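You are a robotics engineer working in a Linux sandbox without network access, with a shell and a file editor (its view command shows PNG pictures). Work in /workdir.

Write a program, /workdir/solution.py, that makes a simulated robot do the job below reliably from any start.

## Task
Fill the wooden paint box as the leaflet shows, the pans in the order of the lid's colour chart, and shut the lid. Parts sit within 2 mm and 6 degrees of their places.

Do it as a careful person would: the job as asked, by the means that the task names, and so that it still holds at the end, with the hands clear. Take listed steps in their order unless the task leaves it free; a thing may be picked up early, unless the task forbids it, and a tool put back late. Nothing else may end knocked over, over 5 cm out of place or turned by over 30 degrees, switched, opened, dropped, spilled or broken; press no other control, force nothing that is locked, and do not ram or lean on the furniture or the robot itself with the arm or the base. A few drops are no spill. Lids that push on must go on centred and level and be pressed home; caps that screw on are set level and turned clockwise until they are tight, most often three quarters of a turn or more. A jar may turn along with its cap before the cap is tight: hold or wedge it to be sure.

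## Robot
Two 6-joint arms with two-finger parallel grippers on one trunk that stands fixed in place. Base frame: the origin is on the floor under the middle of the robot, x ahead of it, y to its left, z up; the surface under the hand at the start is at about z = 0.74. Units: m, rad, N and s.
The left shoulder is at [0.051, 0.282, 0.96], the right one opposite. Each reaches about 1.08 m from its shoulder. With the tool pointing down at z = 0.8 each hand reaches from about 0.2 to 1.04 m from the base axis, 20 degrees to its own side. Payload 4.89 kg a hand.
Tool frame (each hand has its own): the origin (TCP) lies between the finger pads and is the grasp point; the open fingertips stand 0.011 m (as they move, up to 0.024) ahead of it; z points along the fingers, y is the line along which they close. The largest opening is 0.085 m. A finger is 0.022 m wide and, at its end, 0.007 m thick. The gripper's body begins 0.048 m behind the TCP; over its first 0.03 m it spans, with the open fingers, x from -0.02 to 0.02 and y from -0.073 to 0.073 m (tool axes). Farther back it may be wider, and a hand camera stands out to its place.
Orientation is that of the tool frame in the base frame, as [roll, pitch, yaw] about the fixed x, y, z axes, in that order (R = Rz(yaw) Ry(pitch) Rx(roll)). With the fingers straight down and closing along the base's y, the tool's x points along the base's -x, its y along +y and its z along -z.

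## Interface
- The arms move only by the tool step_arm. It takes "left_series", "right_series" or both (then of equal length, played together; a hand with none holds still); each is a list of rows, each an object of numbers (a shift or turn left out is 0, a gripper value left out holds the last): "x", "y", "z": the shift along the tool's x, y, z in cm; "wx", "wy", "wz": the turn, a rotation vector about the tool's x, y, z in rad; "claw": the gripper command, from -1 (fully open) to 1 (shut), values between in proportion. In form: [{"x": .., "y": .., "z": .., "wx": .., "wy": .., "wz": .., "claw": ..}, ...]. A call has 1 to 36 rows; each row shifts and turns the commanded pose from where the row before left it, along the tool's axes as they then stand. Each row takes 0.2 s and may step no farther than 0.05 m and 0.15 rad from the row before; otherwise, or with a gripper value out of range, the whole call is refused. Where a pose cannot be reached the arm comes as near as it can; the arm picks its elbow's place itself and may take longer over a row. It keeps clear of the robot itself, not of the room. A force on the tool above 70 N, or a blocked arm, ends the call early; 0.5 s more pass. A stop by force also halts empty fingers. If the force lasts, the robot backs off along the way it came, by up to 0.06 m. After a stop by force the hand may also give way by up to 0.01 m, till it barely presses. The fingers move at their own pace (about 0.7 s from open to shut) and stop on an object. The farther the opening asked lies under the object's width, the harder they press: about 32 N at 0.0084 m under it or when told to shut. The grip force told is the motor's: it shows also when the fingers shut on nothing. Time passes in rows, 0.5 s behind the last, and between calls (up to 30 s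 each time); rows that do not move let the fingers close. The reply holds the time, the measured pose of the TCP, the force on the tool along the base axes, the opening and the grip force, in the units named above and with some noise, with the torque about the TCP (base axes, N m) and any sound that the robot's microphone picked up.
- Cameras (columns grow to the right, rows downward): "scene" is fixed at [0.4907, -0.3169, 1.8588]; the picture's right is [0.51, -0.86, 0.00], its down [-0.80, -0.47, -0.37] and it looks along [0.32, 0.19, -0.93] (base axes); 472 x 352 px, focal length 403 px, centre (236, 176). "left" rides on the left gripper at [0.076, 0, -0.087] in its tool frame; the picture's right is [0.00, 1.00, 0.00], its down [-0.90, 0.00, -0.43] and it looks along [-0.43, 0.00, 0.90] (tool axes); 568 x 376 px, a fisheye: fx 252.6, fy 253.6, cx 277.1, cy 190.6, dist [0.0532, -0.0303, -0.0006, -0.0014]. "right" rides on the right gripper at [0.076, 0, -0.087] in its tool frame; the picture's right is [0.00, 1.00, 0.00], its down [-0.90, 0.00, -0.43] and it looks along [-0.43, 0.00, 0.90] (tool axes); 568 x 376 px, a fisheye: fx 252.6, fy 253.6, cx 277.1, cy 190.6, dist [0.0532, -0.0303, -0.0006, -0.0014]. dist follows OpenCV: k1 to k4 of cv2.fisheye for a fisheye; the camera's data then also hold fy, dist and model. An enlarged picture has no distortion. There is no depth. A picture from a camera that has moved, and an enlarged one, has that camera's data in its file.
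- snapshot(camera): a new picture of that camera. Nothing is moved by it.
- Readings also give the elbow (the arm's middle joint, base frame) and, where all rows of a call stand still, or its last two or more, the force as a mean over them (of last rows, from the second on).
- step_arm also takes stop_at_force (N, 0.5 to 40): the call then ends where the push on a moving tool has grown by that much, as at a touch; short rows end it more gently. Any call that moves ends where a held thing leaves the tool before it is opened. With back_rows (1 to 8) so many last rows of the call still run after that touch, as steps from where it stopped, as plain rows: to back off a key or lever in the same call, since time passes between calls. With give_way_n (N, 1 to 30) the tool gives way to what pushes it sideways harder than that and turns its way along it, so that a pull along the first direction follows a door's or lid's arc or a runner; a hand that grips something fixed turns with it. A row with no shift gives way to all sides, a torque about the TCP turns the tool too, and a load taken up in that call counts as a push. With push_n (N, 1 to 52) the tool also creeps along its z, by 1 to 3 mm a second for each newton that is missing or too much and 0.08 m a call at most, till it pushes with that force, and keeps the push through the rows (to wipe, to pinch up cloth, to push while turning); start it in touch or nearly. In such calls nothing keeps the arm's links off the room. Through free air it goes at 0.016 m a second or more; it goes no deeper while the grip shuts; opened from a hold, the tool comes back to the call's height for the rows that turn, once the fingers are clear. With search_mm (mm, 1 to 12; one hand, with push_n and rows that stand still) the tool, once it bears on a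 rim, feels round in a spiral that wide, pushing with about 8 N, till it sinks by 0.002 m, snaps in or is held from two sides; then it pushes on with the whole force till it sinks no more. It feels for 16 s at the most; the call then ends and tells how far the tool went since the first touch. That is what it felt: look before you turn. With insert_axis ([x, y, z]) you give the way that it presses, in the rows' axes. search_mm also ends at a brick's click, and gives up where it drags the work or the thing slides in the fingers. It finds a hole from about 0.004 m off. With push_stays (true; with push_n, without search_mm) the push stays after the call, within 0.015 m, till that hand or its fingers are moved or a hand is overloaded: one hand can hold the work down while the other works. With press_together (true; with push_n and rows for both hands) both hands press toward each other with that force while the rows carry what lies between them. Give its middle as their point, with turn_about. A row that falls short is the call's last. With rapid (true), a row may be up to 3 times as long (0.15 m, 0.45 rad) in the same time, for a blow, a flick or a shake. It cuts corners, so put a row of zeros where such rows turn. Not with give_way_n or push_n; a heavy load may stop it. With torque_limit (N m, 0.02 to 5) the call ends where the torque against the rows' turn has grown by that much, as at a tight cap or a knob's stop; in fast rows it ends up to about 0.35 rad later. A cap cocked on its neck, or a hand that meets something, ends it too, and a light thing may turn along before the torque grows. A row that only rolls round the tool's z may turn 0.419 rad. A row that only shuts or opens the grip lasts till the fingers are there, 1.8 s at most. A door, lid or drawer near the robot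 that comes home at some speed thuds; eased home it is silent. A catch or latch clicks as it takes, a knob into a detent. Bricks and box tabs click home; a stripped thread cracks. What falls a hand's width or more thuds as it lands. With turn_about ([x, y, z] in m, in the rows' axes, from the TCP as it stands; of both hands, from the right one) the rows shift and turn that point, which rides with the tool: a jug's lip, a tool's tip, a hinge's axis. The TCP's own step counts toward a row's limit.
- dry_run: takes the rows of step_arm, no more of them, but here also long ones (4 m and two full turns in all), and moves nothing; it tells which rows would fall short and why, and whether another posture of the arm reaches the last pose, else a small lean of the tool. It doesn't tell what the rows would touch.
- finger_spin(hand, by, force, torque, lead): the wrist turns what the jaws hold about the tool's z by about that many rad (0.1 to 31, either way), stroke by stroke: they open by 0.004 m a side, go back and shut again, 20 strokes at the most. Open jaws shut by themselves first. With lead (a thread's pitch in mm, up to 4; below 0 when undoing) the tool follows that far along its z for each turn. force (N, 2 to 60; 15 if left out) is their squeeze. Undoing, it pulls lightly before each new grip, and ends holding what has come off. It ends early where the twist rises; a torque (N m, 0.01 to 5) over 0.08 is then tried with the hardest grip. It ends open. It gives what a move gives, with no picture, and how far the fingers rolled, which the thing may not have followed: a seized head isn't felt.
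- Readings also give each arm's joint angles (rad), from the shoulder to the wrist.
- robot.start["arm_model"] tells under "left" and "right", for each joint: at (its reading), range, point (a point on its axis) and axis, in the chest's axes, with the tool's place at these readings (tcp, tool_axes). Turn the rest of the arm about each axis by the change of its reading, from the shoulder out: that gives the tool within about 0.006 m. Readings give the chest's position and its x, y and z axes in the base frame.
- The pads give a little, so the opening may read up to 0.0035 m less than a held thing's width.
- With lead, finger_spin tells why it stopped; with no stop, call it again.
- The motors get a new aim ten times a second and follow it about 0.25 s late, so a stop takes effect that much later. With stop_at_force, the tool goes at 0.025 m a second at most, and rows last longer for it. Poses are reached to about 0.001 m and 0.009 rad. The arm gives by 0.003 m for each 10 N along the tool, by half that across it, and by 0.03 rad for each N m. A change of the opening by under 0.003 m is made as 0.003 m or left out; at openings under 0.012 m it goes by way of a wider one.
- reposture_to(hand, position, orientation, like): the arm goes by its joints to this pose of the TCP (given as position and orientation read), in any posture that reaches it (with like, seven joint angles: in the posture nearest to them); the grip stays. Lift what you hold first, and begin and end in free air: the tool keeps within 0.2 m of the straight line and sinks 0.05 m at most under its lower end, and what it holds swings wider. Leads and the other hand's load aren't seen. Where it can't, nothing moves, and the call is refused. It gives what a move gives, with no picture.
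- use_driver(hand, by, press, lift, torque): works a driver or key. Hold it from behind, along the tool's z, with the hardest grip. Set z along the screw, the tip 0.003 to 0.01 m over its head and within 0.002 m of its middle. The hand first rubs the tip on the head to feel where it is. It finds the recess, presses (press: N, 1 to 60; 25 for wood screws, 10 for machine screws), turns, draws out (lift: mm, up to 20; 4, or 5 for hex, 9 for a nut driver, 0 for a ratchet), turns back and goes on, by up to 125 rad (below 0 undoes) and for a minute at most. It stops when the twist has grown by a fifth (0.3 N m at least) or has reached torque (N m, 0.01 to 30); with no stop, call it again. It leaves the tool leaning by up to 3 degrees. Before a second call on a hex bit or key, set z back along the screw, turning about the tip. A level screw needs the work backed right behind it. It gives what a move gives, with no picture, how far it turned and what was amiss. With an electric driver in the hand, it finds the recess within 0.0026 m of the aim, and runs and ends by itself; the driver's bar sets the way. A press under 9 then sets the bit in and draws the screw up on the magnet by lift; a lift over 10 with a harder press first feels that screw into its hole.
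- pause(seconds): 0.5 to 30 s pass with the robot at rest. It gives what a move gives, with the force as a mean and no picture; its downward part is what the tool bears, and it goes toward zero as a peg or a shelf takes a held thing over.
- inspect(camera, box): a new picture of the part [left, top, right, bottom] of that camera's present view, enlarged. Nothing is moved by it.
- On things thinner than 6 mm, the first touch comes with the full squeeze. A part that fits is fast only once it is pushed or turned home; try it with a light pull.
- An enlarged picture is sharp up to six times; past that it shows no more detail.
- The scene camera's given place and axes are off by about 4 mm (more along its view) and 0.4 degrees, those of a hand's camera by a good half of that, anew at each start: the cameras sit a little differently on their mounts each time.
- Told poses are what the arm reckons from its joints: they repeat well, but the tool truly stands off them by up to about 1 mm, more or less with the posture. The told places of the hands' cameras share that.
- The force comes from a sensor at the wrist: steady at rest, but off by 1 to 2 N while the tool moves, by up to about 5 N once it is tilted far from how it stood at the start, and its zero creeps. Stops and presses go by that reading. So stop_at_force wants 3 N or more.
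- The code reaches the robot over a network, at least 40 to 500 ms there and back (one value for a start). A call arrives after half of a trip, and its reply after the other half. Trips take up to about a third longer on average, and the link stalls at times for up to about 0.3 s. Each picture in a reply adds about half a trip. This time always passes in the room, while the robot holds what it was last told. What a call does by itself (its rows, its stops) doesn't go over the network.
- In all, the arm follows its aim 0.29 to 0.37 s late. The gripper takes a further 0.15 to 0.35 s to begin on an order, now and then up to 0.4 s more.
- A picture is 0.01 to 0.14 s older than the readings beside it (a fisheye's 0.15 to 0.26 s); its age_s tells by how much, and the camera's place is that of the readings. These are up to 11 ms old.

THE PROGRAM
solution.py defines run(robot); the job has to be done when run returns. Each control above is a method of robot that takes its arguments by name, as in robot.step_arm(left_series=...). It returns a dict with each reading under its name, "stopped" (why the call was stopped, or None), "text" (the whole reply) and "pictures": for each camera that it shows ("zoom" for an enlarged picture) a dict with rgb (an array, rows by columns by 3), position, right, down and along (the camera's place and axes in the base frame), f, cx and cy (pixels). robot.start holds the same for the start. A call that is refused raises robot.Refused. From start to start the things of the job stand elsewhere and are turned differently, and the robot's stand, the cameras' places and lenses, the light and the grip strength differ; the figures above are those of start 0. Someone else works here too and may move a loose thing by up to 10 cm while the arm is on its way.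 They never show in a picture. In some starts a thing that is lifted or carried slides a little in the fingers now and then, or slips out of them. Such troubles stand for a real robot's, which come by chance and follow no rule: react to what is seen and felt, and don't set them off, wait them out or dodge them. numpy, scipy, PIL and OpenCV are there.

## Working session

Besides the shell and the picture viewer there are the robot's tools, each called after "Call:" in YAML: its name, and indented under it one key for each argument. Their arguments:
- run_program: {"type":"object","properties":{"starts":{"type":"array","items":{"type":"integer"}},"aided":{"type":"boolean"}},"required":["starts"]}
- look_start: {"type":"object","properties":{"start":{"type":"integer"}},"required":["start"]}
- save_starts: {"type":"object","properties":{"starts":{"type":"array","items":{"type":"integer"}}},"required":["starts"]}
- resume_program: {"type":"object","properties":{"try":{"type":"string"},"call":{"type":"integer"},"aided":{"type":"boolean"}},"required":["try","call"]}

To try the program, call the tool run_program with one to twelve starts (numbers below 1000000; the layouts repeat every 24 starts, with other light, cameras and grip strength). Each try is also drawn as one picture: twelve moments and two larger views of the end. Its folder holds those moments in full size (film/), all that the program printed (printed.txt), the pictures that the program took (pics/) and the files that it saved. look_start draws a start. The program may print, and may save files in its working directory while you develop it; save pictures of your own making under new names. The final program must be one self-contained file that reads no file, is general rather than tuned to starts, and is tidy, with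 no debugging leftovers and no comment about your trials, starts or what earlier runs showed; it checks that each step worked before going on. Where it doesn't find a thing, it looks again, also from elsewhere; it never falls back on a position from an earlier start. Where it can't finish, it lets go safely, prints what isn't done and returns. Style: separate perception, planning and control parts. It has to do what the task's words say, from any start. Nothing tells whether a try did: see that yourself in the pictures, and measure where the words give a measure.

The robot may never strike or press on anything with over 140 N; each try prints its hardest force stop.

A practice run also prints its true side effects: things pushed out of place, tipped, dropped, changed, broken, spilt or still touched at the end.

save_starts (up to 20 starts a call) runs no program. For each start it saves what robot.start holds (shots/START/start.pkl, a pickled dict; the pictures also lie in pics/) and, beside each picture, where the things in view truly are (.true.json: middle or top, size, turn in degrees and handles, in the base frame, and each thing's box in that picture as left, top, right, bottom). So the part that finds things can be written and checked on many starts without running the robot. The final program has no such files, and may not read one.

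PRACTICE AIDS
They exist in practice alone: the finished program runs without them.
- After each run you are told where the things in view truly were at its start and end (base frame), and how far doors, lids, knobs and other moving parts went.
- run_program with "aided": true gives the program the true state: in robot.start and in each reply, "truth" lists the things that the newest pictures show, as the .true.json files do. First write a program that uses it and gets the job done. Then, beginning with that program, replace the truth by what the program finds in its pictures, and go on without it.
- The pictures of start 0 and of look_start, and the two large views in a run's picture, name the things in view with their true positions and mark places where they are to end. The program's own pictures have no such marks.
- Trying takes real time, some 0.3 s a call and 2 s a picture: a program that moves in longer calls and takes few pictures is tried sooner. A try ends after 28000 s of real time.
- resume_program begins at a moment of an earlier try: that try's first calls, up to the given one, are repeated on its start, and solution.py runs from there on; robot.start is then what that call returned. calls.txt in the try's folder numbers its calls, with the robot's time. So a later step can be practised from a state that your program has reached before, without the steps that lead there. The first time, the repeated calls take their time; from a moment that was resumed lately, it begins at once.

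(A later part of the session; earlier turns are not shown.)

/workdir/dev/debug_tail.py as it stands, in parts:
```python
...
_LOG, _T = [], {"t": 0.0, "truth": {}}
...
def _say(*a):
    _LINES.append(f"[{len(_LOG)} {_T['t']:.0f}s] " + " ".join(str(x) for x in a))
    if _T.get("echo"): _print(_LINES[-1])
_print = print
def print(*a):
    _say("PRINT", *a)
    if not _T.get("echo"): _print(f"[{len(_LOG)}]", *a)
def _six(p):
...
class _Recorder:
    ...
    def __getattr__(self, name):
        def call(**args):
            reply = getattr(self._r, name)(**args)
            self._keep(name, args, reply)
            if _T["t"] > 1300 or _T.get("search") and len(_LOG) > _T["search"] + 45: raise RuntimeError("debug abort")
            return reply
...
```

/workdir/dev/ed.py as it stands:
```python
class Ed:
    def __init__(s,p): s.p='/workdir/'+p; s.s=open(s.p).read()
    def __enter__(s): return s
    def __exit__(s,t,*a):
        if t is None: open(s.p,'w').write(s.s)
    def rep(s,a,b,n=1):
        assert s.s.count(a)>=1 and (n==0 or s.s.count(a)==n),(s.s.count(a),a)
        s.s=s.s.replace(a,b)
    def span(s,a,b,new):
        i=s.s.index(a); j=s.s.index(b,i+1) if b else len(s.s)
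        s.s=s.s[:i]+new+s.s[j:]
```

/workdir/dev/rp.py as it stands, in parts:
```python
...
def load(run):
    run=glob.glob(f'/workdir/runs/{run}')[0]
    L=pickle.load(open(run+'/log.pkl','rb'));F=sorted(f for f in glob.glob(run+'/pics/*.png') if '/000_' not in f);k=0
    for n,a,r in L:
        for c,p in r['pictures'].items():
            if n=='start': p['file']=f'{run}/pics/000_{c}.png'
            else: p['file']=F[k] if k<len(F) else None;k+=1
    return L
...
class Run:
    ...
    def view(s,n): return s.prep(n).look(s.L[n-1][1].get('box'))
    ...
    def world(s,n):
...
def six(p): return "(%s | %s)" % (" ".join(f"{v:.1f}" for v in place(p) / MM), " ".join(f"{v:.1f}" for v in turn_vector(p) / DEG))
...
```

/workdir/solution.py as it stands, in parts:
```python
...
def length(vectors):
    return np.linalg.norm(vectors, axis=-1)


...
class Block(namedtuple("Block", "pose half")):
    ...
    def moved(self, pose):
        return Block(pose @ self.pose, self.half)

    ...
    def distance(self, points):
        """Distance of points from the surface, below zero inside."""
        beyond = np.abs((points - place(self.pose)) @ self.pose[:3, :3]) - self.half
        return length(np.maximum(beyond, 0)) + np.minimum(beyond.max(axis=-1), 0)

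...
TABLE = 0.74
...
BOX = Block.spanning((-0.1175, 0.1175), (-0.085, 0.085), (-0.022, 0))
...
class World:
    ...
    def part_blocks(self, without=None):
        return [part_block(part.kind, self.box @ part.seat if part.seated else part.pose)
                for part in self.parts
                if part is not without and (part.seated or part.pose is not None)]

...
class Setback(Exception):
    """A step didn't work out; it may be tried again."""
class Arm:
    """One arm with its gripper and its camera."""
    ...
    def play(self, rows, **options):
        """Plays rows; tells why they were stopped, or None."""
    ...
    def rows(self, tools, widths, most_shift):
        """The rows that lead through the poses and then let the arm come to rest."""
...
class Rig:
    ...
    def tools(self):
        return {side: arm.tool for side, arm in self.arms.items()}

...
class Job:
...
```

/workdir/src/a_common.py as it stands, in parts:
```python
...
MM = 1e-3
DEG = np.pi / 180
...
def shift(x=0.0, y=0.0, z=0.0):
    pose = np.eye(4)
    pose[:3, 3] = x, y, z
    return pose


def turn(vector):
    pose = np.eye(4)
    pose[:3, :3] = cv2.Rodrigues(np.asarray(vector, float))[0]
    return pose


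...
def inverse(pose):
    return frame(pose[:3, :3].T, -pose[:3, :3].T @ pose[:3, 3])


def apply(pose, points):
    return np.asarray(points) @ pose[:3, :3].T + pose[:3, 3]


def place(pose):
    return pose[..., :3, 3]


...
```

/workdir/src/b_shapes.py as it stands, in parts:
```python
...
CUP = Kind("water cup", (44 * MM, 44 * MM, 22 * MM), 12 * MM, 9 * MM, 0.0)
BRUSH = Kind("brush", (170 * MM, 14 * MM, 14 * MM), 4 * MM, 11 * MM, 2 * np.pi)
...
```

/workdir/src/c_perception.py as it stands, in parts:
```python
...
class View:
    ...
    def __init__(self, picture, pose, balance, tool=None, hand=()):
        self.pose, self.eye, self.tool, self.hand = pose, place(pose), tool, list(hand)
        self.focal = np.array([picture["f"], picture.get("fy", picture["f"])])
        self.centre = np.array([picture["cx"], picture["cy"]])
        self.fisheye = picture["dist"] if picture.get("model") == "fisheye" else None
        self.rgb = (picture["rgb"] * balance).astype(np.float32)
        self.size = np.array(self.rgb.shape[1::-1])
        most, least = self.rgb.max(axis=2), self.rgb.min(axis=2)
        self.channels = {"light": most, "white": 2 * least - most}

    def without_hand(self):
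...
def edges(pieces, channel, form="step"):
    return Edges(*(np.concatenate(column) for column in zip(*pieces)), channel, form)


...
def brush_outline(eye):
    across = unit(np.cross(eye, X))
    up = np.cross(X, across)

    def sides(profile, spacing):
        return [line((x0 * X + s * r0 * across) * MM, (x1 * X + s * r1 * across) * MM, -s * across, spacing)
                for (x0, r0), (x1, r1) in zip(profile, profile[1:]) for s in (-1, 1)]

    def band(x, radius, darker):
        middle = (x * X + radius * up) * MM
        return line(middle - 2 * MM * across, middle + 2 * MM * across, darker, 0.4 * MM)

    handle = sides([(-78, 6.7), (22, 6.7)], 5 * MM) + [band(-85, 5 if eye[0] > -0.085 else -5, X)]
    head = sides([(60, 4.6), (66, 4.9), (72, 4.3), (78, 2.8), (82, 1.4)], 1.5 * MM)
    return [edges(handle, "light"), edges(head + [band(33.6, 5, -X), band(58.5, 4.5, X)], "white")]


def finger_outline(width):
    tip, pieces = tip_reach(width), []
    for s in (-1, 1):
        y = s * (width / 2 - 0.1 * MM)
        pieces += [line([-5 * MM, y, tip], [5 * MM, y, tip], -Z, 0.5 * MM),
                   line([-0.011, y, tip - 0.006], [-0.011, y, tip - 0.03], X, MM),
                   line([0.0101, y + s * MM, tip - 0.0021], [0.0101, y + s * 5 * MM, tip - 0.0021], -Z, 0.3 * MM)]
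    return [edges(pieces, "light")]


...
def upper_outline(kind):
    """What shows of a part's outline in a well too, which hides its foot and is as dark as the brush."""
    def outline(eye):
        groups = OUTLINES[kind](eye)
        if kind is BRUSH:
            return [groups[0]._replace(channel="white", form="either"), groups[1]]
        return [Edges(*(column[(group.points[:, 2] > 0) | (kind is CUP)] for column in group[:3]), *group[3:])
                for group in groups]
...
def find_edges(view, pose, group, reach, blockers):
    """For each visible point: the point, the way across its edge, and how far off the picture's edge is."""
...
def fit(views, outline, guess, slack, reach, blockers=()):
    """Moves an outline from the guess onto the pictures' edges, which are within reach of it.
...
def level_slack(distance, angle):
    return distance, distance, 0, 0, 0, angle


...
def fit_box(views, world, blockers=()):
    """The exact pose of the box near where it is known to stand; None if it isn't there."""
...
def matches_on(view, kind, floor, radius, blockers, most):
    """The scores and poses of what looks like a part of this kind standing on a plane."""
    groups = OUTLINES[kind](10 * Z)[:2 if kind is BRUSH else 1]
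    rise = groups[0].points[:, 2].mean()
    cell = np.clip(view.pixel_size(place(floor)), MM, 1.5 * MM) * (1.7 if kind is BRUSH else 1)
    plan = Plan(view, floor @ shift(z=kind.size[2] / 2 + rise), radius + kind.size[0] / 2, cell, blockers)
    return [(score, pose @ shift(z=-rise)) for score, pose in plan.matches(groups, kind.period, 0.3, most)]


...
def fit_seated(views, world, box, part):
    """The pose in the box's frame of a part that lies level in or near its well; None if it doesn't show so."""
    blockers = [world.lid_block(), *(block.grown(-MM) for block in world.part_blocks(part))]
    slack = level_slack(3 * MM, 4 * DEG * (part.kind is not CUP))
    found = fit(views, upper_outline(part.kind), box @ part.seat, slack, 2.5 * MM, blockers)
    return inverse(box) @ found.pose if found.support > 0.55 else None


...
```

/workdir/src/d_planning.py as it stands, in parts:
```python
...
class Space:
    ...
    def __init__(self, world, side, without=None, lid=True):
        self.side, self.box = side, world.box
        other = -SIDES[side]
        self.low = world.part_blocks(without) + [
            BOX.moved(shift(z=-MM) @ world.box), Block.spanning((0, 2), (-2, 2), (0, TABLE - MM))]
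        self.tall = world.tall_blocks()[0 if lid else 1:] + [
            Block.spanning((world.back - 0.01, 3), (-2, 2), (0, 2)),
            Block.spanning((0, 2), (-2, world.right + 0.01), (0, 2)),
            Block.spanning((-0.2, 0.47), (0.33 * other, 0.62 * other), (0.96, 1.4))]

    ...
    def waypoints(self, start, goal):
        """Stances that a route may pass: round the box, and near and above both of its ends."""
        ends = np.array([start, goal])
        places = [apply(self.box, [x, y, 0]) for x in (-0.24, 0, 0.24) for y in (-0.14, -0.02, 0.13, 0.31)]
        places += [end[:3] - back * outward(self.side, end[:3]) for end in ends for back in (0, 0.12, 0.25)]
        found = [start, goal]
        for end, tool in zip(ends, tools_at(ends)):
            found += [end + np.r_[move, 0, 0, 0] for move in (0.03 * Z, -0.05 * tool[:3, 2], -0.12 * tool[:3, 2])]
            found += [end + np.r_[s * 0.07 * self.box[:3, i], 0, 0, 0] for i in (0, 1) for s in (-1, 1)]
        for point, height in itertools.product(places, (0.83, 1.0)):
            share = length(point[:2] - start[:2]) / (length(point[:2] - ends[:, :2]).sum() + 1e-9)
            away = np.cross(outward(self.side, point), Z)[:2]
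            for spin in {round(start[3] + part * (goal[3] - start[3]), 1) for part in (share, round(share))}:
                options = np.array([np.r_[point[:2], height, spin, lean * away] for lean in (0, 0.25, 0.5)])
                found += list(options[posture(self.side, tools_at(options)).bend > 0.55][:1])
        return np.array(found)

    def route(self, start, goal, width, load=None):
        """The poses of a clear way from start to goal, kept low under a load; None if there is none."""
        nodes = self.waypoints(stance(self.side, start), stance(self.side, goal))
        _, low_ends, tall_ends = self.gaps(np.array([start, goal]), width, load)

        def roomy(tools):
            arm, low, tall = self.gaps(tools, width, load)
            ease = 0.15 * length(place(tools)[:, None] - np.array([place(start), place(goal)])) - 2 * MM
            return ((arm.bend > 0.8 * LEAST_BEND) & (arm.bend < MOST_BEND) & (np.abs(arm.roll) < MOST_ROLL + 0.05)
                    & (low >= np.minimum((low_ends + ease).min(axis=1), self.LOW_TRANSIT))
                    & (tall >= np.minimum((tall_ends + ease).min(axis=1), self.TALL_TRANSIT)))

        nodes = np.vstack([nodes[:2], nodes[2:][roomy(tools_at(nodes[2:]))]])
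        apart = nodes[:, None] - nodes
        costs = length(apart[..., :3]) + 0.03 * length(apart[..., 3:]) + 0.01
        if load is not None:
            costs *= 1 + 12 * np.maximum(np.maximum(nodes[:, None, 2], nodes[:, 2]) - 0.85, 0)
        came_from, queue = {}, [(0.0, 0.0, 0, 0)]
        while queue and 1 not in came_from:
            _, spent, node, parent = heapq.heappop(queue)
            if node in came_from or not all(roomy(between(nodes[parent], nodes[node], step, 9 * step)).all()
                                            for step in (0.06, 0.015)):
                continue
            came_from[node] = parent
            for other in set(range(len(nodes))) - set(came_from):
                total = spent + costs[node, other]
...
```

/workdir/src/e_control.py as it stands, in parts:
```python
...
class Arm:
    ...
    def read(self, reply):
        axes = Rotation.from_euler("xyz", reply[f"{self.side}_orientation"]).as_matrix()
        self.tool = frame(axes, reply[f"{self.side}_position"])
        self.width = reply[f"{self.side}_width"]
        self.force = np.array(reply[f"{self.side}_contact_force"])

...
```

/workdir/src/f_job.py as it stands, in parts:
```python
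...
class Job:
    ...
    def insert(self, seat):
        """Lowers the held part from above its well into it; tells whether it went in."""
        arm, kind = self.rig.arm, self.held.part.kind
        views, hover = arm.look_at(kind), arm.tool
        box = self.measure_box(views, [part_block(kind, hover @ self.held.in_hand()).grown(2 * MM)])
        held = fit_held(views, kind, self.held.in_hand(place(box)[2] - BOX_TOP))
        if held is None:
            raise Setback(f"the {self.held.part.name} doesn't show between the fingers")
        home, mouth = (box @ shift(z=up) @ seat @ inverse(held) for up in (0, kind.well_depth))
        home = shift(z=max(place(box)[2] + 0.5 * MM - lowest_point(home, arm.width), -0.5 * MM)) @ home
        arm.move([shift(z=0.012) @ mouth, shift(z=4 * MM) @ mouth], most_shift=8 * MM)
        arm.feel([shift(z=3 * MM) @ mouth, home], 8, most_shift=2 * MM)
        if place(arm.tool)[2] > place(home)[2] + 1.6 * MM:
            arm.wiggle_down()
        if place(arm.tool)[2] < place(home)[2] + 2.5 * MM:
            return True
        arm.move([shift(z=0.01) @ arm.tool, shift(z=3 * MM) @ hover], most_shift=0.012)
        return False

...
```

```bash
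cd /workdir && export OMP_NUM_THREADS=1 OPENBLAS_NUM_THREADS=1 && cat > /tmp/e3.py <<'EOF'
import sys; sys.path.insert(0,'dev')
from ed import Ed
with Ed('src/c_perception.py') as e:
    e.rep('''        self.channels = {"light": most, "white": 2 * least - most}
''','''        red, blue = self.rgb[..., 0], self.rgb[..., 2]
        self.channels = {"light": most, "white": 2 * least - most, "warm": 60 * (red - blue) / (red + blue + 10)}
''')
    e.rep('''groups[0]._replace(channel="white", form="either")''','''groups[0]._replace(channel="warm")''')
with Ed('src/f_job.py') as e:
    e.rep("        if place(arm.tool)[2] > place(home)[2] + 1.6 * MM:","        if kind is not BRUSH and place(arm.tool)[2] > place(home)[2] + 1.6 * MM:")
EOF
python3 /tmp/e3.py; cat > /tmp/v.py <<'EOF'
exec(open('dev/rp.py').read())
import re
def resid(V,outl,pose):
    acc={}
    for v in V:
        for g in outl(apply(inverse(pose),v.eye)):
            P,A,O=find_edges(v,pose,g,1.2*MM,())
            for p,a,o in zip(P,A,O):
                if abs(a[0])>.4 and abs(p[1])<.0025 and p[0]<.06: acc.setdefault(f'x{p[0]*1000:.0f}',[]).append(o/a[0]*1000)
                else: acc.setdefault('hand' if p[0]<.03 else 'hair',[]).append(-o*1000)
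    return ' '.join(f'{k}:{np.nanmedian(x):.2f}' for k,x in sorted(acc.items()))
for d in sorted(glob.glob('runs/012_*')):
    R=Run(os.path.basename(d))
    for l in R.trace:
        m=re.match(r'\[(\d+) .*distinct brush (\S+),(\S+),747.0@(\S+) q\d+$',l)
        if m and R.L[int(m[1])-1][0]=='inspect':
            n=int(m[1]);V=[R.view(n-1),R.view(n)]
            f=fit(V,brush_outline,shift(float(m[2])*MM,float(m[3])*MM,.747)@turn(float(m[4])*DEG*Z),level_slack(3*MM,4*DEG),1.5*MM)
            print(d[5:],'table',f'{f.support:.2f}',f'eye {apply(inverse(f.pose),V[0].eye)[0]:.2f}',resid(V,brush_outline,f.pose))
        m=re.match(r'\[(\d+) .*fit_seated brush.*(true.*)',l)
        if m:
            n=int(m[1]);W=R.world(n);p=W.parts[-1];V=[R.view(n-1),R.view(n)] if R.L[n-1][0]=='inspect' else [R.view(n)]
            b=fit_box(V,W);f=fit(V,upper_outline(BRUSH),b@p.seat,level_slack(3*MM,1*DEG),2.5*MM)
            print('    seat',len(V),f'{f.support:.2f}',six(inverse(b@p.seat)@f.pose),m[2],resid(V,upper_outline(BRUSH),f.pose) if len(V)>1 else '')
EOF
python3 /tmp/v.py 2>&1 | grep -v Warn
```

```text
012_start10 table 0.75 eye -0.11 hair:0.21 hand:0.14 x-85:-0.04 x34:0.67 x58:-0.46
    seat 2 0.65 (1.9 0.4 -0.0 | 0.0 0.0 0.1) true [ 0.  -0.8  0. ] hair:0.02 hand:0.33 x-85:0.29 x34:-0.29 x58:-1.58
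    seat 1 0.89 (0.9 0.9 -0.0 | 0.0 -0.0 -0.2) true [ 0.1 -0.8  0. ] 
012_start11 table 0.91 eye -0.08 hair:0.07 hand:0.39 x-85:-0.02 x34:0.11 x58:-1.04
    seat 2 0.73 (-0.6 0.2 0.0 | 0.0 -0.0 -0.4) true [-0.7  0.   0. ] hair:0.22 hand:0.27 x-85:-0.14 x34:1.05 x58:0.04
    seat 1 0.98 (-0.2 0.4 -0.0 | 0.0 -0.0 -0.5) true [-0.7  0.   0. ] 
012_start12 table 0.79 eye 0.07 hair:0.17 hand:0.11 x-85:0.00 x34:0.45 x58:-0.18
    seat 2 0.70 (-0.8 0.9 -0.0 | 0.0 -0.0 -0.6) true [0.4 1.  0. ] hair:-0.01 hand:0.17 x-85:0.93 x34:-0.17 x58:-0.04
    seat 1 0.80 (-0.3 1.0 -0.0 | 0.0 -0.0 -0.4) true [0.4 1.  0. ] 
012_start14 table 0.73 eye -0.13 hair:0.13 hand:0.39 x-85:0.06 x34:-0.23 x58:-1.63
    seat 2 0.65 (-0.6 0.5 0.0 | 0.0 -0.0 0.1) true [-0.9 -0.2  0. ] hair:0.15 hand:0.38 x-85:-0.22 x34:0.37 x58:-0.99
    seat 1 0.89 (-1.3 0.3 -0.0 | 0.0 -0.0 0.2) true [-0.9 -0.2  0. ] 
012_start19 table 0.90 eye 0.08 hair:0.04 hand:0.41 x-85:0.09 x34:0.25 x58:-0.49
012_start19 table 0.69 eye 0.06 hair:0.01 hand:0.16 x-85:0.15 x34:0.11 x58:-0.66
    seat 2 0.63 (0.6 0.1 -0.0 | -0.0 -0.0 0.2) true [ 0.8 -0.4  0. ] hair:-0.05 hand:0.63 x-85:0.12 x34:0.19 x58:-0.63
    seat 1 0.89 (0.6 0.7 -0.0 | 0.0 -0.0 -0.3) true [ 0.8 -0.4  0. ] 
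012_start3 table 0.87 eye -0.08 hair:-0.06 hand:0.39 x-85:0.01 x34:0.17 x58:-0.96
    seat 2 0.71 (-0.1 0.3 -0.0 | 0.0 0.0 -0.2) true [-0.5 -0.2  0. ] hair:0.04 hand:0.16 x-85:0.05 x34:0.46 x58:-0.84
    seat 1 0.91 (0.1 0.3 -0.0 | 0.0 0.0 -0.0) true [-0.4 -0.2  0. ] 
012_start4 table 0.70 eye -0.08 hair:0.05 hand:0.28 x-85:0.02 x34:0.14 x58:-0.71
    seat 2 0.75 (3.1 -2.7 -0.0 | -0.0 0.0 0.2) true [ 2.7 -2.2  0. ] hair:0.01 hand:-0.01 x-85:-0.01 x34:0.24 x58:-0.72
    seat 2 0.75 (-0.1 -0.2 -0.0 | -0.0 0.0 0.4) true [-0.1  0.9  0. ] hair:-0.02 hand:0.48 x-85:0.00 x34:0.28 x58:-0.64
    seat 1 0.88 (-0.1 0.8 -0.0 | 0.0 -0.0 0.0) true [-0.1  0.9  0. ] 
012_start7 table 0.72 eye -0.06 hair:0.07 hand:0.18 x-85:-0.05 x34:0.27 x58:-0.73
    seat 2 0.71 (-0.3 0.1 0.0 | 0.0 0.0 0.0) true [0.3 0.  0. ] hair:0.08 hand:0.46 x-85:-0.03 x34:0.68 x58:-0.18
    seat 1 1.00 (-0.3 -0.1 -0.0 | 0.0 0.0 0.1) true [0.4 0.  0. ] 
```

```bash
cd /workdir && export OMP_NUM_THREADS=1 OPENBLAS_NUM_THREADS=1 && cat > /tmp/e3.py <<'EOF'
import sys; sys.path.insert(0,'dev')
from ed import Ed
with Ed('src/c_perception.py') as e:
    e.span('    handle = sides([(-78','def finger_outline','''    handle = sides([(-78, 7), (22, 7)], 5 * MM)
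    hair = sides([(60, 4.65), (66, 4.95), (72, 4.35), (78, 2.85), (82, 1.45)], 1.5 * MM)
    ferrule = [band(34, 5, -X), band(58, 4.2, X)]
    butt = band(-85, 5 if eye[0] > -0.085 else -5, X)
    return [edges(handle, "light"), edges(hair + ferrule, "white"), edges([butt], "light")]


''')
    e.rep('''[groups[0]._replace(channel="warm"), groups[1]]''','''[groups[0]._replace(channel="warm"), *groups[1:]]''')
    e.rep("[:2 if kind is BRUSH else 1]","[:3 if kind is BRUSH else 1]")
    e.rep('''    slack = level_slack(3 * MM, 4 * DEG * (part.kind is not CUP))
''','''    slack = level_slack(3 * MM, 3 * MM / max(part.kind.size) * (part.kind is not CUP))
''')
EOF
python3 /tmp/e3.py; python3 /tmp/v.py 2>&1 | grep -v Warn | grep -v "seat 1"
```

```text
  return ' '.join(f'{k}:{np.nanmedian(x):.2f}' for k,x in sorted(acc.items()))
012_start10 table 0.91 eye -0.11 hair:0.11 hand:0.12 x-85:-0.21 x34:0.12 x58:0.30
    seat 2 0.96 (0.9 0.1 0.0 | 0.0 -0.0 0.3) true [ 0.  -0.8  0. ] hair:0.16 hand:0.25 x-85:-0.23 x34:0.29 x58:0.35
012_start11 table 1.00 eye -0.08 hair:0.06 hand:0.09 x-85:0.14 x34:-0.12 x58:-0.11
    seat 2 0.91 (0.1 -0.1 0.0 | 0.0 -0.0 -0.2) true [-0.7  0.   0. ] hair:0.04 hand:0.26 x-85:nan x34:-0.05 x58:0.13
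012_start12 table 0.82 eye 0.07 hair:0.06 hand:0.11 x-85:-0.18 x34:-0.08 x58:0.12
    seat 2 0.82 (-0.4 0.7 0.0 | -0.0 -0.0 -0.4) true [0.4 1.  0. ] hair:-0.10 hand:0.15 x-85:0.02 x34:0.43 x58:0.04
012_start14 table 0.99 eye -0.13 hair:0.10 hand:0.12 x-85:0.19 x34:-0.50 x58:-0.44
    seat 2 0.91 (-1.0 0.1 0.0 | -0.0 -0.0 0.4) true [-0.9 -0.2  0. ] hair:0.15 hand:0.31 x-85:-0.49 x34:0.39 x58:0.50
012_start19 table 0.98 eye 0.08 hair:0.00 hand:0.11 x-85:0.14 x34:-0.12 x58:0.01
012_start19 table 0.92 eye 0.06 hair:0.00 hand:0.12 x-85:0.29 x34:-0.17 x58:-0.03
    seat 2 0.92 (0.4 0.4 0.0 | 0.0 0.0 -0.0) true [ 0.8 -0.4  0. ] hair:-0.05 hand:0.30 x-85:-0.11 x34:0.14 x58:0.06
012_start3 table 1.00 eye -0.08 hair:-0.07 hand:0.09 x-85:0.15 x34:-0.09 x58:-0.04
    seat 2 0.93 (-0.1 -0.0 0.0 | -0.0 0.0 0.0) true [-0.5 -0.2  0. ] hair:-0.02 hand:0.21 x-85:0.01 x34:0.36 x58:0.04
012_start4 table 0.98 eye -0.08 hair:0.01 hand:0.14 x-85:0.07 x34:-0.20 x58:0.13
    seat 2 0.76 (2.9 -2.5 0.0 | -0.0 -0.0 0.1) true [ 2.7 -2.2  0. ] hair:-0.04 hand:-0.07 x-85:-0.06 x34:-0.02 x58:0.24
    seat 2 0.95 (-0.1 0.1 0.0 | -0.0 0.0 0.2) true [-0.1  0.9  0. ] hair:-0.06 hand:0.22 x-85:0.01 x34:-0.10 x58:0.20
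012_start7 table 0.92 eye -0.06 hair:0.03 hand:0.13 x-85:0.02 x34:-0.06 x58:0.06
    seat 2 0.90 (-0.0 -0.2 0.0 | -0.0 -0.0 0.3) true [0.3 0.  0. ] hair:-0.02 hand:0.26 x-85:-0.75 x34:0.02 x58:0.33
```

```bash
cd /workdir && cat > dev/drop_tail.py <<'EOF'

# ---- lets parts go on purpose, to practise the recovery ----
_RNG = np.random.default_rng()
_move = Arm.move
_carry = Job.carry
def _carry_dropping(job, target):
    _T["drop"] = _RNG.random() < DROP_RATE and job.held.part
    _T["world"] = job.world
    try: return _carry(job, target)
    finally: _T["drop"] = None
Job.carry = _carry_dropping
def _move_dropping(arm, tools, widths=(), most_shift=Arm.MOST_SHIFT):
    part = _T.get("drop")
    if not part: return _move(arm, tools, widths, most_shift)
    W = _T["world"]; P = place(np.array(tools)) * [1, 1, 0] + 0.75 * Z
    near = np.min([b.distance(P) for b in [BOX.moved(W.box)] + W.part_blocks()], axis=0) < 0.015
    weight = 0.02 + near * (length(np.diff(P, axis=0, prepend=P[:1])) > 0.003)
    k = _RNG.choice(len(tools), p=weight / weight.sum())
    arm.path = np.array([arm.tool, *tools])
    arm.play(arm.rows(tools[:k + 3], [None] * max(k - 1, 0) + [arm.width + 6 * MM], most_shift))
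    arm.robot.pause(seconds=1)
    _T["truth"].clear()
    arm.robot.snapshot(camera=arm.side)
    t = [t for n, t in _T["truth"].items() if n.endswith(part.name)]
    _say("DROP", part.name, "from", np.round(apply(inverse(W.box), place(tools[k])) / MM), "to", t and (np.round(apply(inverse(W.box), t[0]["centre"]) / MM), "abs", t[0]["centre"], "yaw", t[0]["yaw"], "tilt", t[0]["tilt"]))
    raise Setback("dropped")
Arm.move = _move_dropping
EOF
cat > dev/build.sh <<'EOF'
#!/bin/bash
cd /workdir
python3 - "$1" "$2" <<'P'
import glob,sys
s="\n\n\n".join(open(f).read().strip("\n") for f in sorted(glob.glob('src/*.py')))+"\n"
if sys.argv[1] in('debug','drop'): s+=open('dev/debug_tail.py').read()
if sys.argv[1]=='drop': s+=f"DROP_RATE={sys.argv[2]}\n"+open('dev/drop_tail.py').read()
open('solution.py','w').write(s); compile(s,'solution.py','exec'); print(s.count("\n"),'lines')
P
EOF
python3 - <<'EOF'
import sys; sys.path.insert(0,'dev')
from ed import Ed
with Ed('dev/debug_tail.py') as e:
    e.rep('''    if not _T.get("echo"): _print(f"[{len(_LOG)}]", *a)''','''    if not _T.get("echo") and "dropped" not in str(a): _print(f"[{len(_LOG)}]", *a)''')
    e.rep('> 1300 or','> 1800 or')
    e.rep('_T["search"] + 45','_T["search"] + 25')
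with Ed('src/d_planning.py') as e:
    e.rep('''        self.side, self.box = side, world.box
''','''        self.side, self.box, self.front = side, world.box, world.front
''')
    e.rep('''            costs *= 1 + 12 * np.maximum(np.maximum(nodes[:, None, 2], nodes[:, 2]) - 0.85, 0)
''','''            fall = np.maximum(nodes[:, 2] - 0.85, 0) + TABLE * (nodes[:, 0] < self.front + 0.03)
            costs *= 1 + 12 * np.maximum(fall[:, None], fall)
''')
    e.rep('''"""The poses of a clear way from start to goal, kept low under a load; None if there is none."""''',
          '''"""The poses of a clear way from start to goal, with a load low over the table; None if there is none."""''')
    e.rep('''        found = [start, goal]
''','''        places = np.maximum(places, [self.front + 0.04, -np.inf, 0])
        found = [start, goal]
''')
EOF
grep -h "table_borders" -r dev/*.py | head -2; python3 - <<'EOF'
import pickle
for i in range(24):
    print([round(float(x),3) for x in pickle.load(open(f'/workdir/dev/room{i}.pkl','rb'))[0]],end=' ')
EOF
dev/build.sh drop 0.5
```

```text
        pickle.dump((table_borders(V[:1]),find_leaflet(V)),open(f,'wb'))
    t=time.time();print(table_borders(V+[sc]),time.time()-t)
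[0.432, 1.252, -0.696] [0.408, 1.2, -0.836] [0.412, 1.196, -0.792] [0.412, 1.212, -0.64] [0.396, 1.2, -0.8] [0.4, 1.196, -0.64] [0.392, 1.196, -0.74] [0.46, 1.256, -0.832] [0.368, 1.192, -0.8] [0.372, 1.192, -0.692] [0.408, 1.196, -0.692] [0.46, 1.304, -0.796] [0.408, 1.196, -0.688] [0.412, 1.32, -0.728] [0.4, 1.184, -0.732] [0.444, 1.236, -0.856] [0.392, 1.196, -1.0] [0.42, 1.208, -0.944] [0.3, 1.2, -0.696] [0.436, 1.244, -0.856] [0.452, 1.244, -0.692] [0.408, 1.208, -0.98] [0.392, 1.192, -0.816] [0.452, 1.26, -0.884] 2034 lines
```

```bash
cd /workdir && ls && ls runs | tail -30 && cat dev/build.sh && wc -l src/*.py solution.py
```

```text
dev
pics
runs
shots
solution.py
src
start0
view
003_start22
004_start15
005_start2
006_start2
007_start7
008_start7
009_start5
010_start2
010_start5
010_start6
010_start9
011_start0
011_start1
011_start3
011_start4
012_start10
012_start11
012_start12
012_start14
012_start19
012_start3
012_start4
012_start7
#!/bin/bash
cd /workdir
python3 - "$1" "$2" <<'P'
import glob,sys
s="\n\n\n".join(open(f).read().strip("\n") for f in sorted(glob.glob('src/*.py')))+"\n"
if sys.argv[1] in('debug','drop'): s+=open('dev/debug_tail.py').read()
if sys.argv[1]=='drop': s+=f"DROP_RATE={sys.argv[2]}\n"+open('dev/drop_tail.py').read()
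open('solution.py','w').write(s); compile(s,'solution.py','exec'); print(s.count("\n"),'lines')
P
   117 src/a_common.py
   158 src/b_shapes.py
   628 src/c_perception.py
   511 src/d_planning.py
   142 src/e_control.py
   358 src/f_job.py
  2034 solution.py
  3948 total
```

```bash
cd /workdir && cat src/a_common.py src/b_shapes.py
```

```text
"""Fills a wooden paint box as its leaflet shows, and shuts the lid.

The leaflet's steps: the back row of pans, the front row, the wax block and the
water cup, the brush (tip toward the wax block's end), the lid.

Sections: geometry, the shapes of things, perception, planning, control, the job.
Lengths are in metres, angles in radians, and a pose is a 4 x 4 matrix.
"""
import copy
import functools
import heapq
import itertools
from collections import namedtuple
from dataclasses import dataclass, field, replace

import cv2
import numpy as np
from scipy import fft
from scipy.ndimage import gaussian_filter1d
from scipy.optimize import linear_sum_assignment
from scipy.spatial.transform import Rotation

# ----------------------------------------------------------------------------
# Geometry
# ----------------------------------------------------------------------------

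MM = 1e-3
DEG = np.pi / 180
X, Y, Z = np.eye(3)


def shift(x=0.0, y=0.0, z=0.0):
    pose = np.eye(4)
    pose[:3, 3] = x, y, z
    return pose


def turn(vector):
    pose = np.eye(4)
    pose[:3, :3] = cv2.Rodrigues(np.asarray(vector, float))[0]
    return pose


def frame(axes, origin):
    pose = np.eye(4)
    pose[:3, :3], pose[:3, 3] = axes, origin
    return pose


def inverse(pose):
    return frame(pose[:3, :3].T, -pose[:3, :3].T @ pose[:3, 3])


def apply(pose, points):
    return np.asarray(points) @ pose[:3, :3].T + pose[:3, 3]


def place(pose):
    return pose[..., :3, 3]


def heading(pose):
    return np.arctan2(pose[1, 0], pose[0, 0])


def turn_vector(pose):
    return Rotation.from_matrix(pose[:3, :3]).as_rotvec()


def length(vectors):
    return np.linalg.norm(vectors, axis=-1)


def unit(vectors):
    return vectors / (length(vectors)[..., None] + 1e-12)


def wrap(angle, period=2 * np.pi):
    return (angle + period / 2) % period - period / 2


def leans(*degrees):
    """Turns that tip the vertical by each of these angles to eight sides, after the one that doesn't."""
    ways = np.arange(8) * np.pi / 4
    return [0 * Z] + [angle * DEG * np.array([np.cos(way), np.sin(way), 0]) for angle in degrees for way in ways]


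class Block(namedtuple("Block", "pose half")):
    """A cuboid: the pose of its middle and its half sizes."""

    @classmethod
    def spanning(cls, xs, ys, zs):
        ends = np.array([xs, ys, zs], float)
        return cls(shift(*ends.mean(axis=1)), np.abs(ends[:, 1] - ends[:, 0]) / 2)

    def moved(self, pose):
        return Block(pose @ self.pose, self.half)

    def grown(self, margin):
        return Block(self.pose, self.half + margin)

    def corners(self):
        return apply(self.pose, np.array(list(itertools.product((-1, 1), repeat=3))) * self.half)

    def distance(self, points):
        """Distance of points from the surface, below zero inside."""
        beyond = np.abs((points - place(self.pose)) @ self.pose[:3, :3]) - self.half
        return length(np.maximum(beyond, 0)) + np.minimum(beyond.max(axis=-1), 0)

    def hides(self, eye, points):
        """Tells for each point whether the block lies between it and the eye."""
        start = (eye - place(self.pose)) @ self.pose[:3, :3]
        ray = (points - eye) @ self.pose[:3, :3] + 1e-12
        low, high = (-self.half - start) / ray, (self.half - start) / ray
        enter, leave = np.minimum(low, high).max(axis=-1), np.maximum(low, high).min(axis=-1)
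        return (enter < leave) & (enter < 1) & (leave > 0)


# ----------------------------------------------------------------------------
# The shapes of things
# ----------------------------------------------------------------------------

TABLE = 0.74
SIDES = {"left": 1, "right": -1}
DOWN = np.diag([-1.0, 1.0, -1.0, 1.0])
WIDE_OPEN = 0.085

# A part's frame lies at its middle. In its well it has the axes of the box, and
# the fingers hold it across its y. The period is the turn that leaves it the same.
Kind = namedtuple("Kind", "name size well_depth grip_depth period")
PAN = Kind("pan", (26 * MM, 38 * MM, 16 * MM), 7 * MM, 8 * MM, np.pi)
WAX = Kind("wax block", (42 * MM, 24 * MM, 14 * MM), 5 * MM, 8 * MM, np.pi)
CUP = Kind("water cup", (44 * MM, 44 * MM, 22 * MM), 12 * MM, 9 * MM, 0.0)
BRUSH = Kind("brush", (170 * MM, 14 * MM, 14 * MM), 4 * MM, 11 * MM, 2 * np.pi)
KINDS = (PAN, WAX, CUP, BRUSH)

PAINTS = {
    "yellow": (235, 185, 25), "orange": (230, 115, 35), "red": (195, 38, 42),
    "pink": (230, 100, 155), "purple": (100, 48, 145), "blue": (35, 65, 170),
    "teal": (30, 155, 150), "green": (65, 145, 48), "brown": (115, 68, 40),
    "black": (34, 34, 36),
}

# The box's frame lies at the middle of its top face, with y toward the hinge.
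BOX = Block.spanning((-0.1175, 0.1175), (-0.085, 0.085), (-0.022, 0))
BOX_TOP = TABLE + 0.022
LID = Block.spanning((-0.1175, 0.1175), (-0.085, 0.085), (0, 0.0165))
LID_OPEN, LID_UPRIGHT, LID_FORWARD, LID_SINKING = 125 * DEG, 82 * DEG, 74 * DEG, 50 * DEG
CHART_DEPTH = 0.0125
PAN_WELLS = [((-92 + 31 * i) * MM, y) for y in (48 * MM, -14 * MM) for i in range(5)]
OTHER_WELLS = {WAX: (83 * MM, -14 * MM), CUP: (83 * MM, 46 * MM), BRUSH: (0.0, -62 * MM)}

# The leaflet's frame lies on the table, at the middle of the sheet's lower edge,
# with x toward its back.
SHEET_WIDTH, SHEET_HEIGHT, SHEET_SLOPE, LEAFLET_DEPTH = 0.42, 0.297, 62 * DEG, 0.2


def lid_pose(box, angle):
    hinge = BOX.half[1]
    return box @ shift(y=hinge) @ turn(-angle * X) @ shift(y=-hinge)


def leaflet_blocks(leaflet):
    across = (-SHEET_WIDTH / 2, SHEET_WIDTH / 2)
    sheet = Block.spanning((0, SHEET_HEIGHT), across, (-0.06, 0)).moved(turn(-SHEET_SLOPE * Y))
    stand = Block.spanning((0.08, LEAFLET_DEPTH), across, (0, 0.14))
    return [sheet.moved(leaflet), stand.moved(leaflet)]


def part_block(kind, pose):
    return Block(pose, np.array(kind.size) / 2)


def nearest_alike(kind, pose, like):
    """Of the poses in which a part looks the same, the one that is turned most like another."""
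    angle = heading(inverse(pose) @ like)
    return pose @ turn((angle - wrap(angle, kind.period) if kind.period else angle) * Z)


def lies_flat(kind, pose):
    """Tells whether a part at this pose stands level on the table."""
    return abs(place(pose)[2] - TABLE - kind.size[2] / 2) < 4 * MM and pose[2, 2] > np.cos(8 * DEG)


def tip_reach(width):
    """How far the fingertips stand ahead of the TCP at this opening."""
    return np.sqrt(0.0571 ** 2 - (width / 2 - 0.0055) ** 2) - 0.0325


def hand_blocks(width):
    """The gripper at this opening, in the tool's frame; the last block is its camera."""
    def span(*ends):
        return Block.spanning(*np.array(ends) * MM)

    def link(start, end, half_width):
        start, end = np.r_[0, start] * MM, np.r_[0, end] * MM
        along = unit(end - start)
        axes = np.column_stack([X, along, np.cross(X, along)])
        half = np.array([half_width * MM, length(end - start) / 2 + 4 * MM, 6.5 * MM])
        return Block(frame(axes, (start + end) / 2), half)

    gap, tip = width / 2 / MM, tip_reach(width) / MM
    knuckle_y, knuckle_z = min(56 + 0.3 * gap, 65), -63 - 0.5 * gap
    blocks = []
    for s in (-1, 1):
        blocks += [
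            span((-7.5, 7.5), (s * gap, s * (gap + 6.5)), (tip - 4, tip)),
            span((-11, 11), (s * gap, s * (gap + 6.5)), (tip - 37.5, tip - 3.5)),
            span((-7.5, 7.5), (s * (gap + 6.5), s * (gap + 13)), (tip - 37.5, tip - 6)),
            link((s * (gap + 6), tip - 44), (s * (gap + 25), tip - 50), 15),
            link((s * (gap + 25), tip - 50), (s * knuckle_y, knuckle_z), 14),
            link((s * (gap + 7), tip - 44), (s * 13, -78), 19.5),
        ]
    body = span((-35, 35), (-15, 15), (-150, -101))
    return blocks + [body.moved(turn(Z * angle * DEG)) for angle in (0, 45, 90, 135)] + [
        span((-15, 15), (-20, 20), (-70, -48)),
        span((-15, 15), (-41, 41), (-101, -70)),
        span((-55, -30), (-20, 20), (-120, -82)),
        Block(shift(0.081, 0, -0.099) @ turn(-25.5 * DEG * Y), np.full(3, 0.017)),
    ]


@dataclass(eq=False)
class Part:
    """seat: its pose in the box's frame; misses: the arms and tool poses with which taking it has failed."""
    name: str
    kind: Kind
    seat: np.ndarray
    last_seen: np.ndarray
    pose: np.ndarray = None
    seated: bool = False
    misses: list = field(default_factory=list)

    def sits(self, pose, tolerance):
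        """Tells whether a pose in the box's frame, if there is one, is as good as the part's seat."""
        if pose is None:
            return False
        off = inverse(self.seat) @ nearest_alike(self.kind, pose, self.seat)
        return length(place(off) / [1, 1, 1.5]) < tolerance and length(turn_vector(off)) < 5 * DEG


@dataclass
class World:
    """What is known of the room. A loose part that has not been found has no pose."""
    front: float
    back: float
    right: float
    leaflet: np.ndarray
    box: np.ndarray
    lid: float = LID_OPEN
    parts: list = field(default_factory=list)

    def lid_block(self):
        return LID.moved(lid_pose(self.box, self.lid))

    def tall_blocks(self):
        return [self.lid_block()] + leaflet_blocks(self.leaflet)

    def part_blocks(self, without=None):
        return [part_block(part.kind, self.box @ part.seat if part.seated else part.pose)
                for part in self.parts
                if part is not without and (part.seated or part.pose is not None)]

    def blockers(self):
        """What may hide a part that lies on the table."""
        return self.tall_blocks() + [BOX.moved(shift(z=MM) @ self.box)]

    def note(self, sightings):
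        for sighting, part in itertools.product(sightings, self.parts):
            if part.seated:
                continue
            if part.name == sighting.name:
                part.pose, part.last_seen = sighting.pose, place(sighting.pose)
            elif part.pose is not None and length(place(part.pose) - place(sighting.pose)) < 0.015:
                part.pose = None
```

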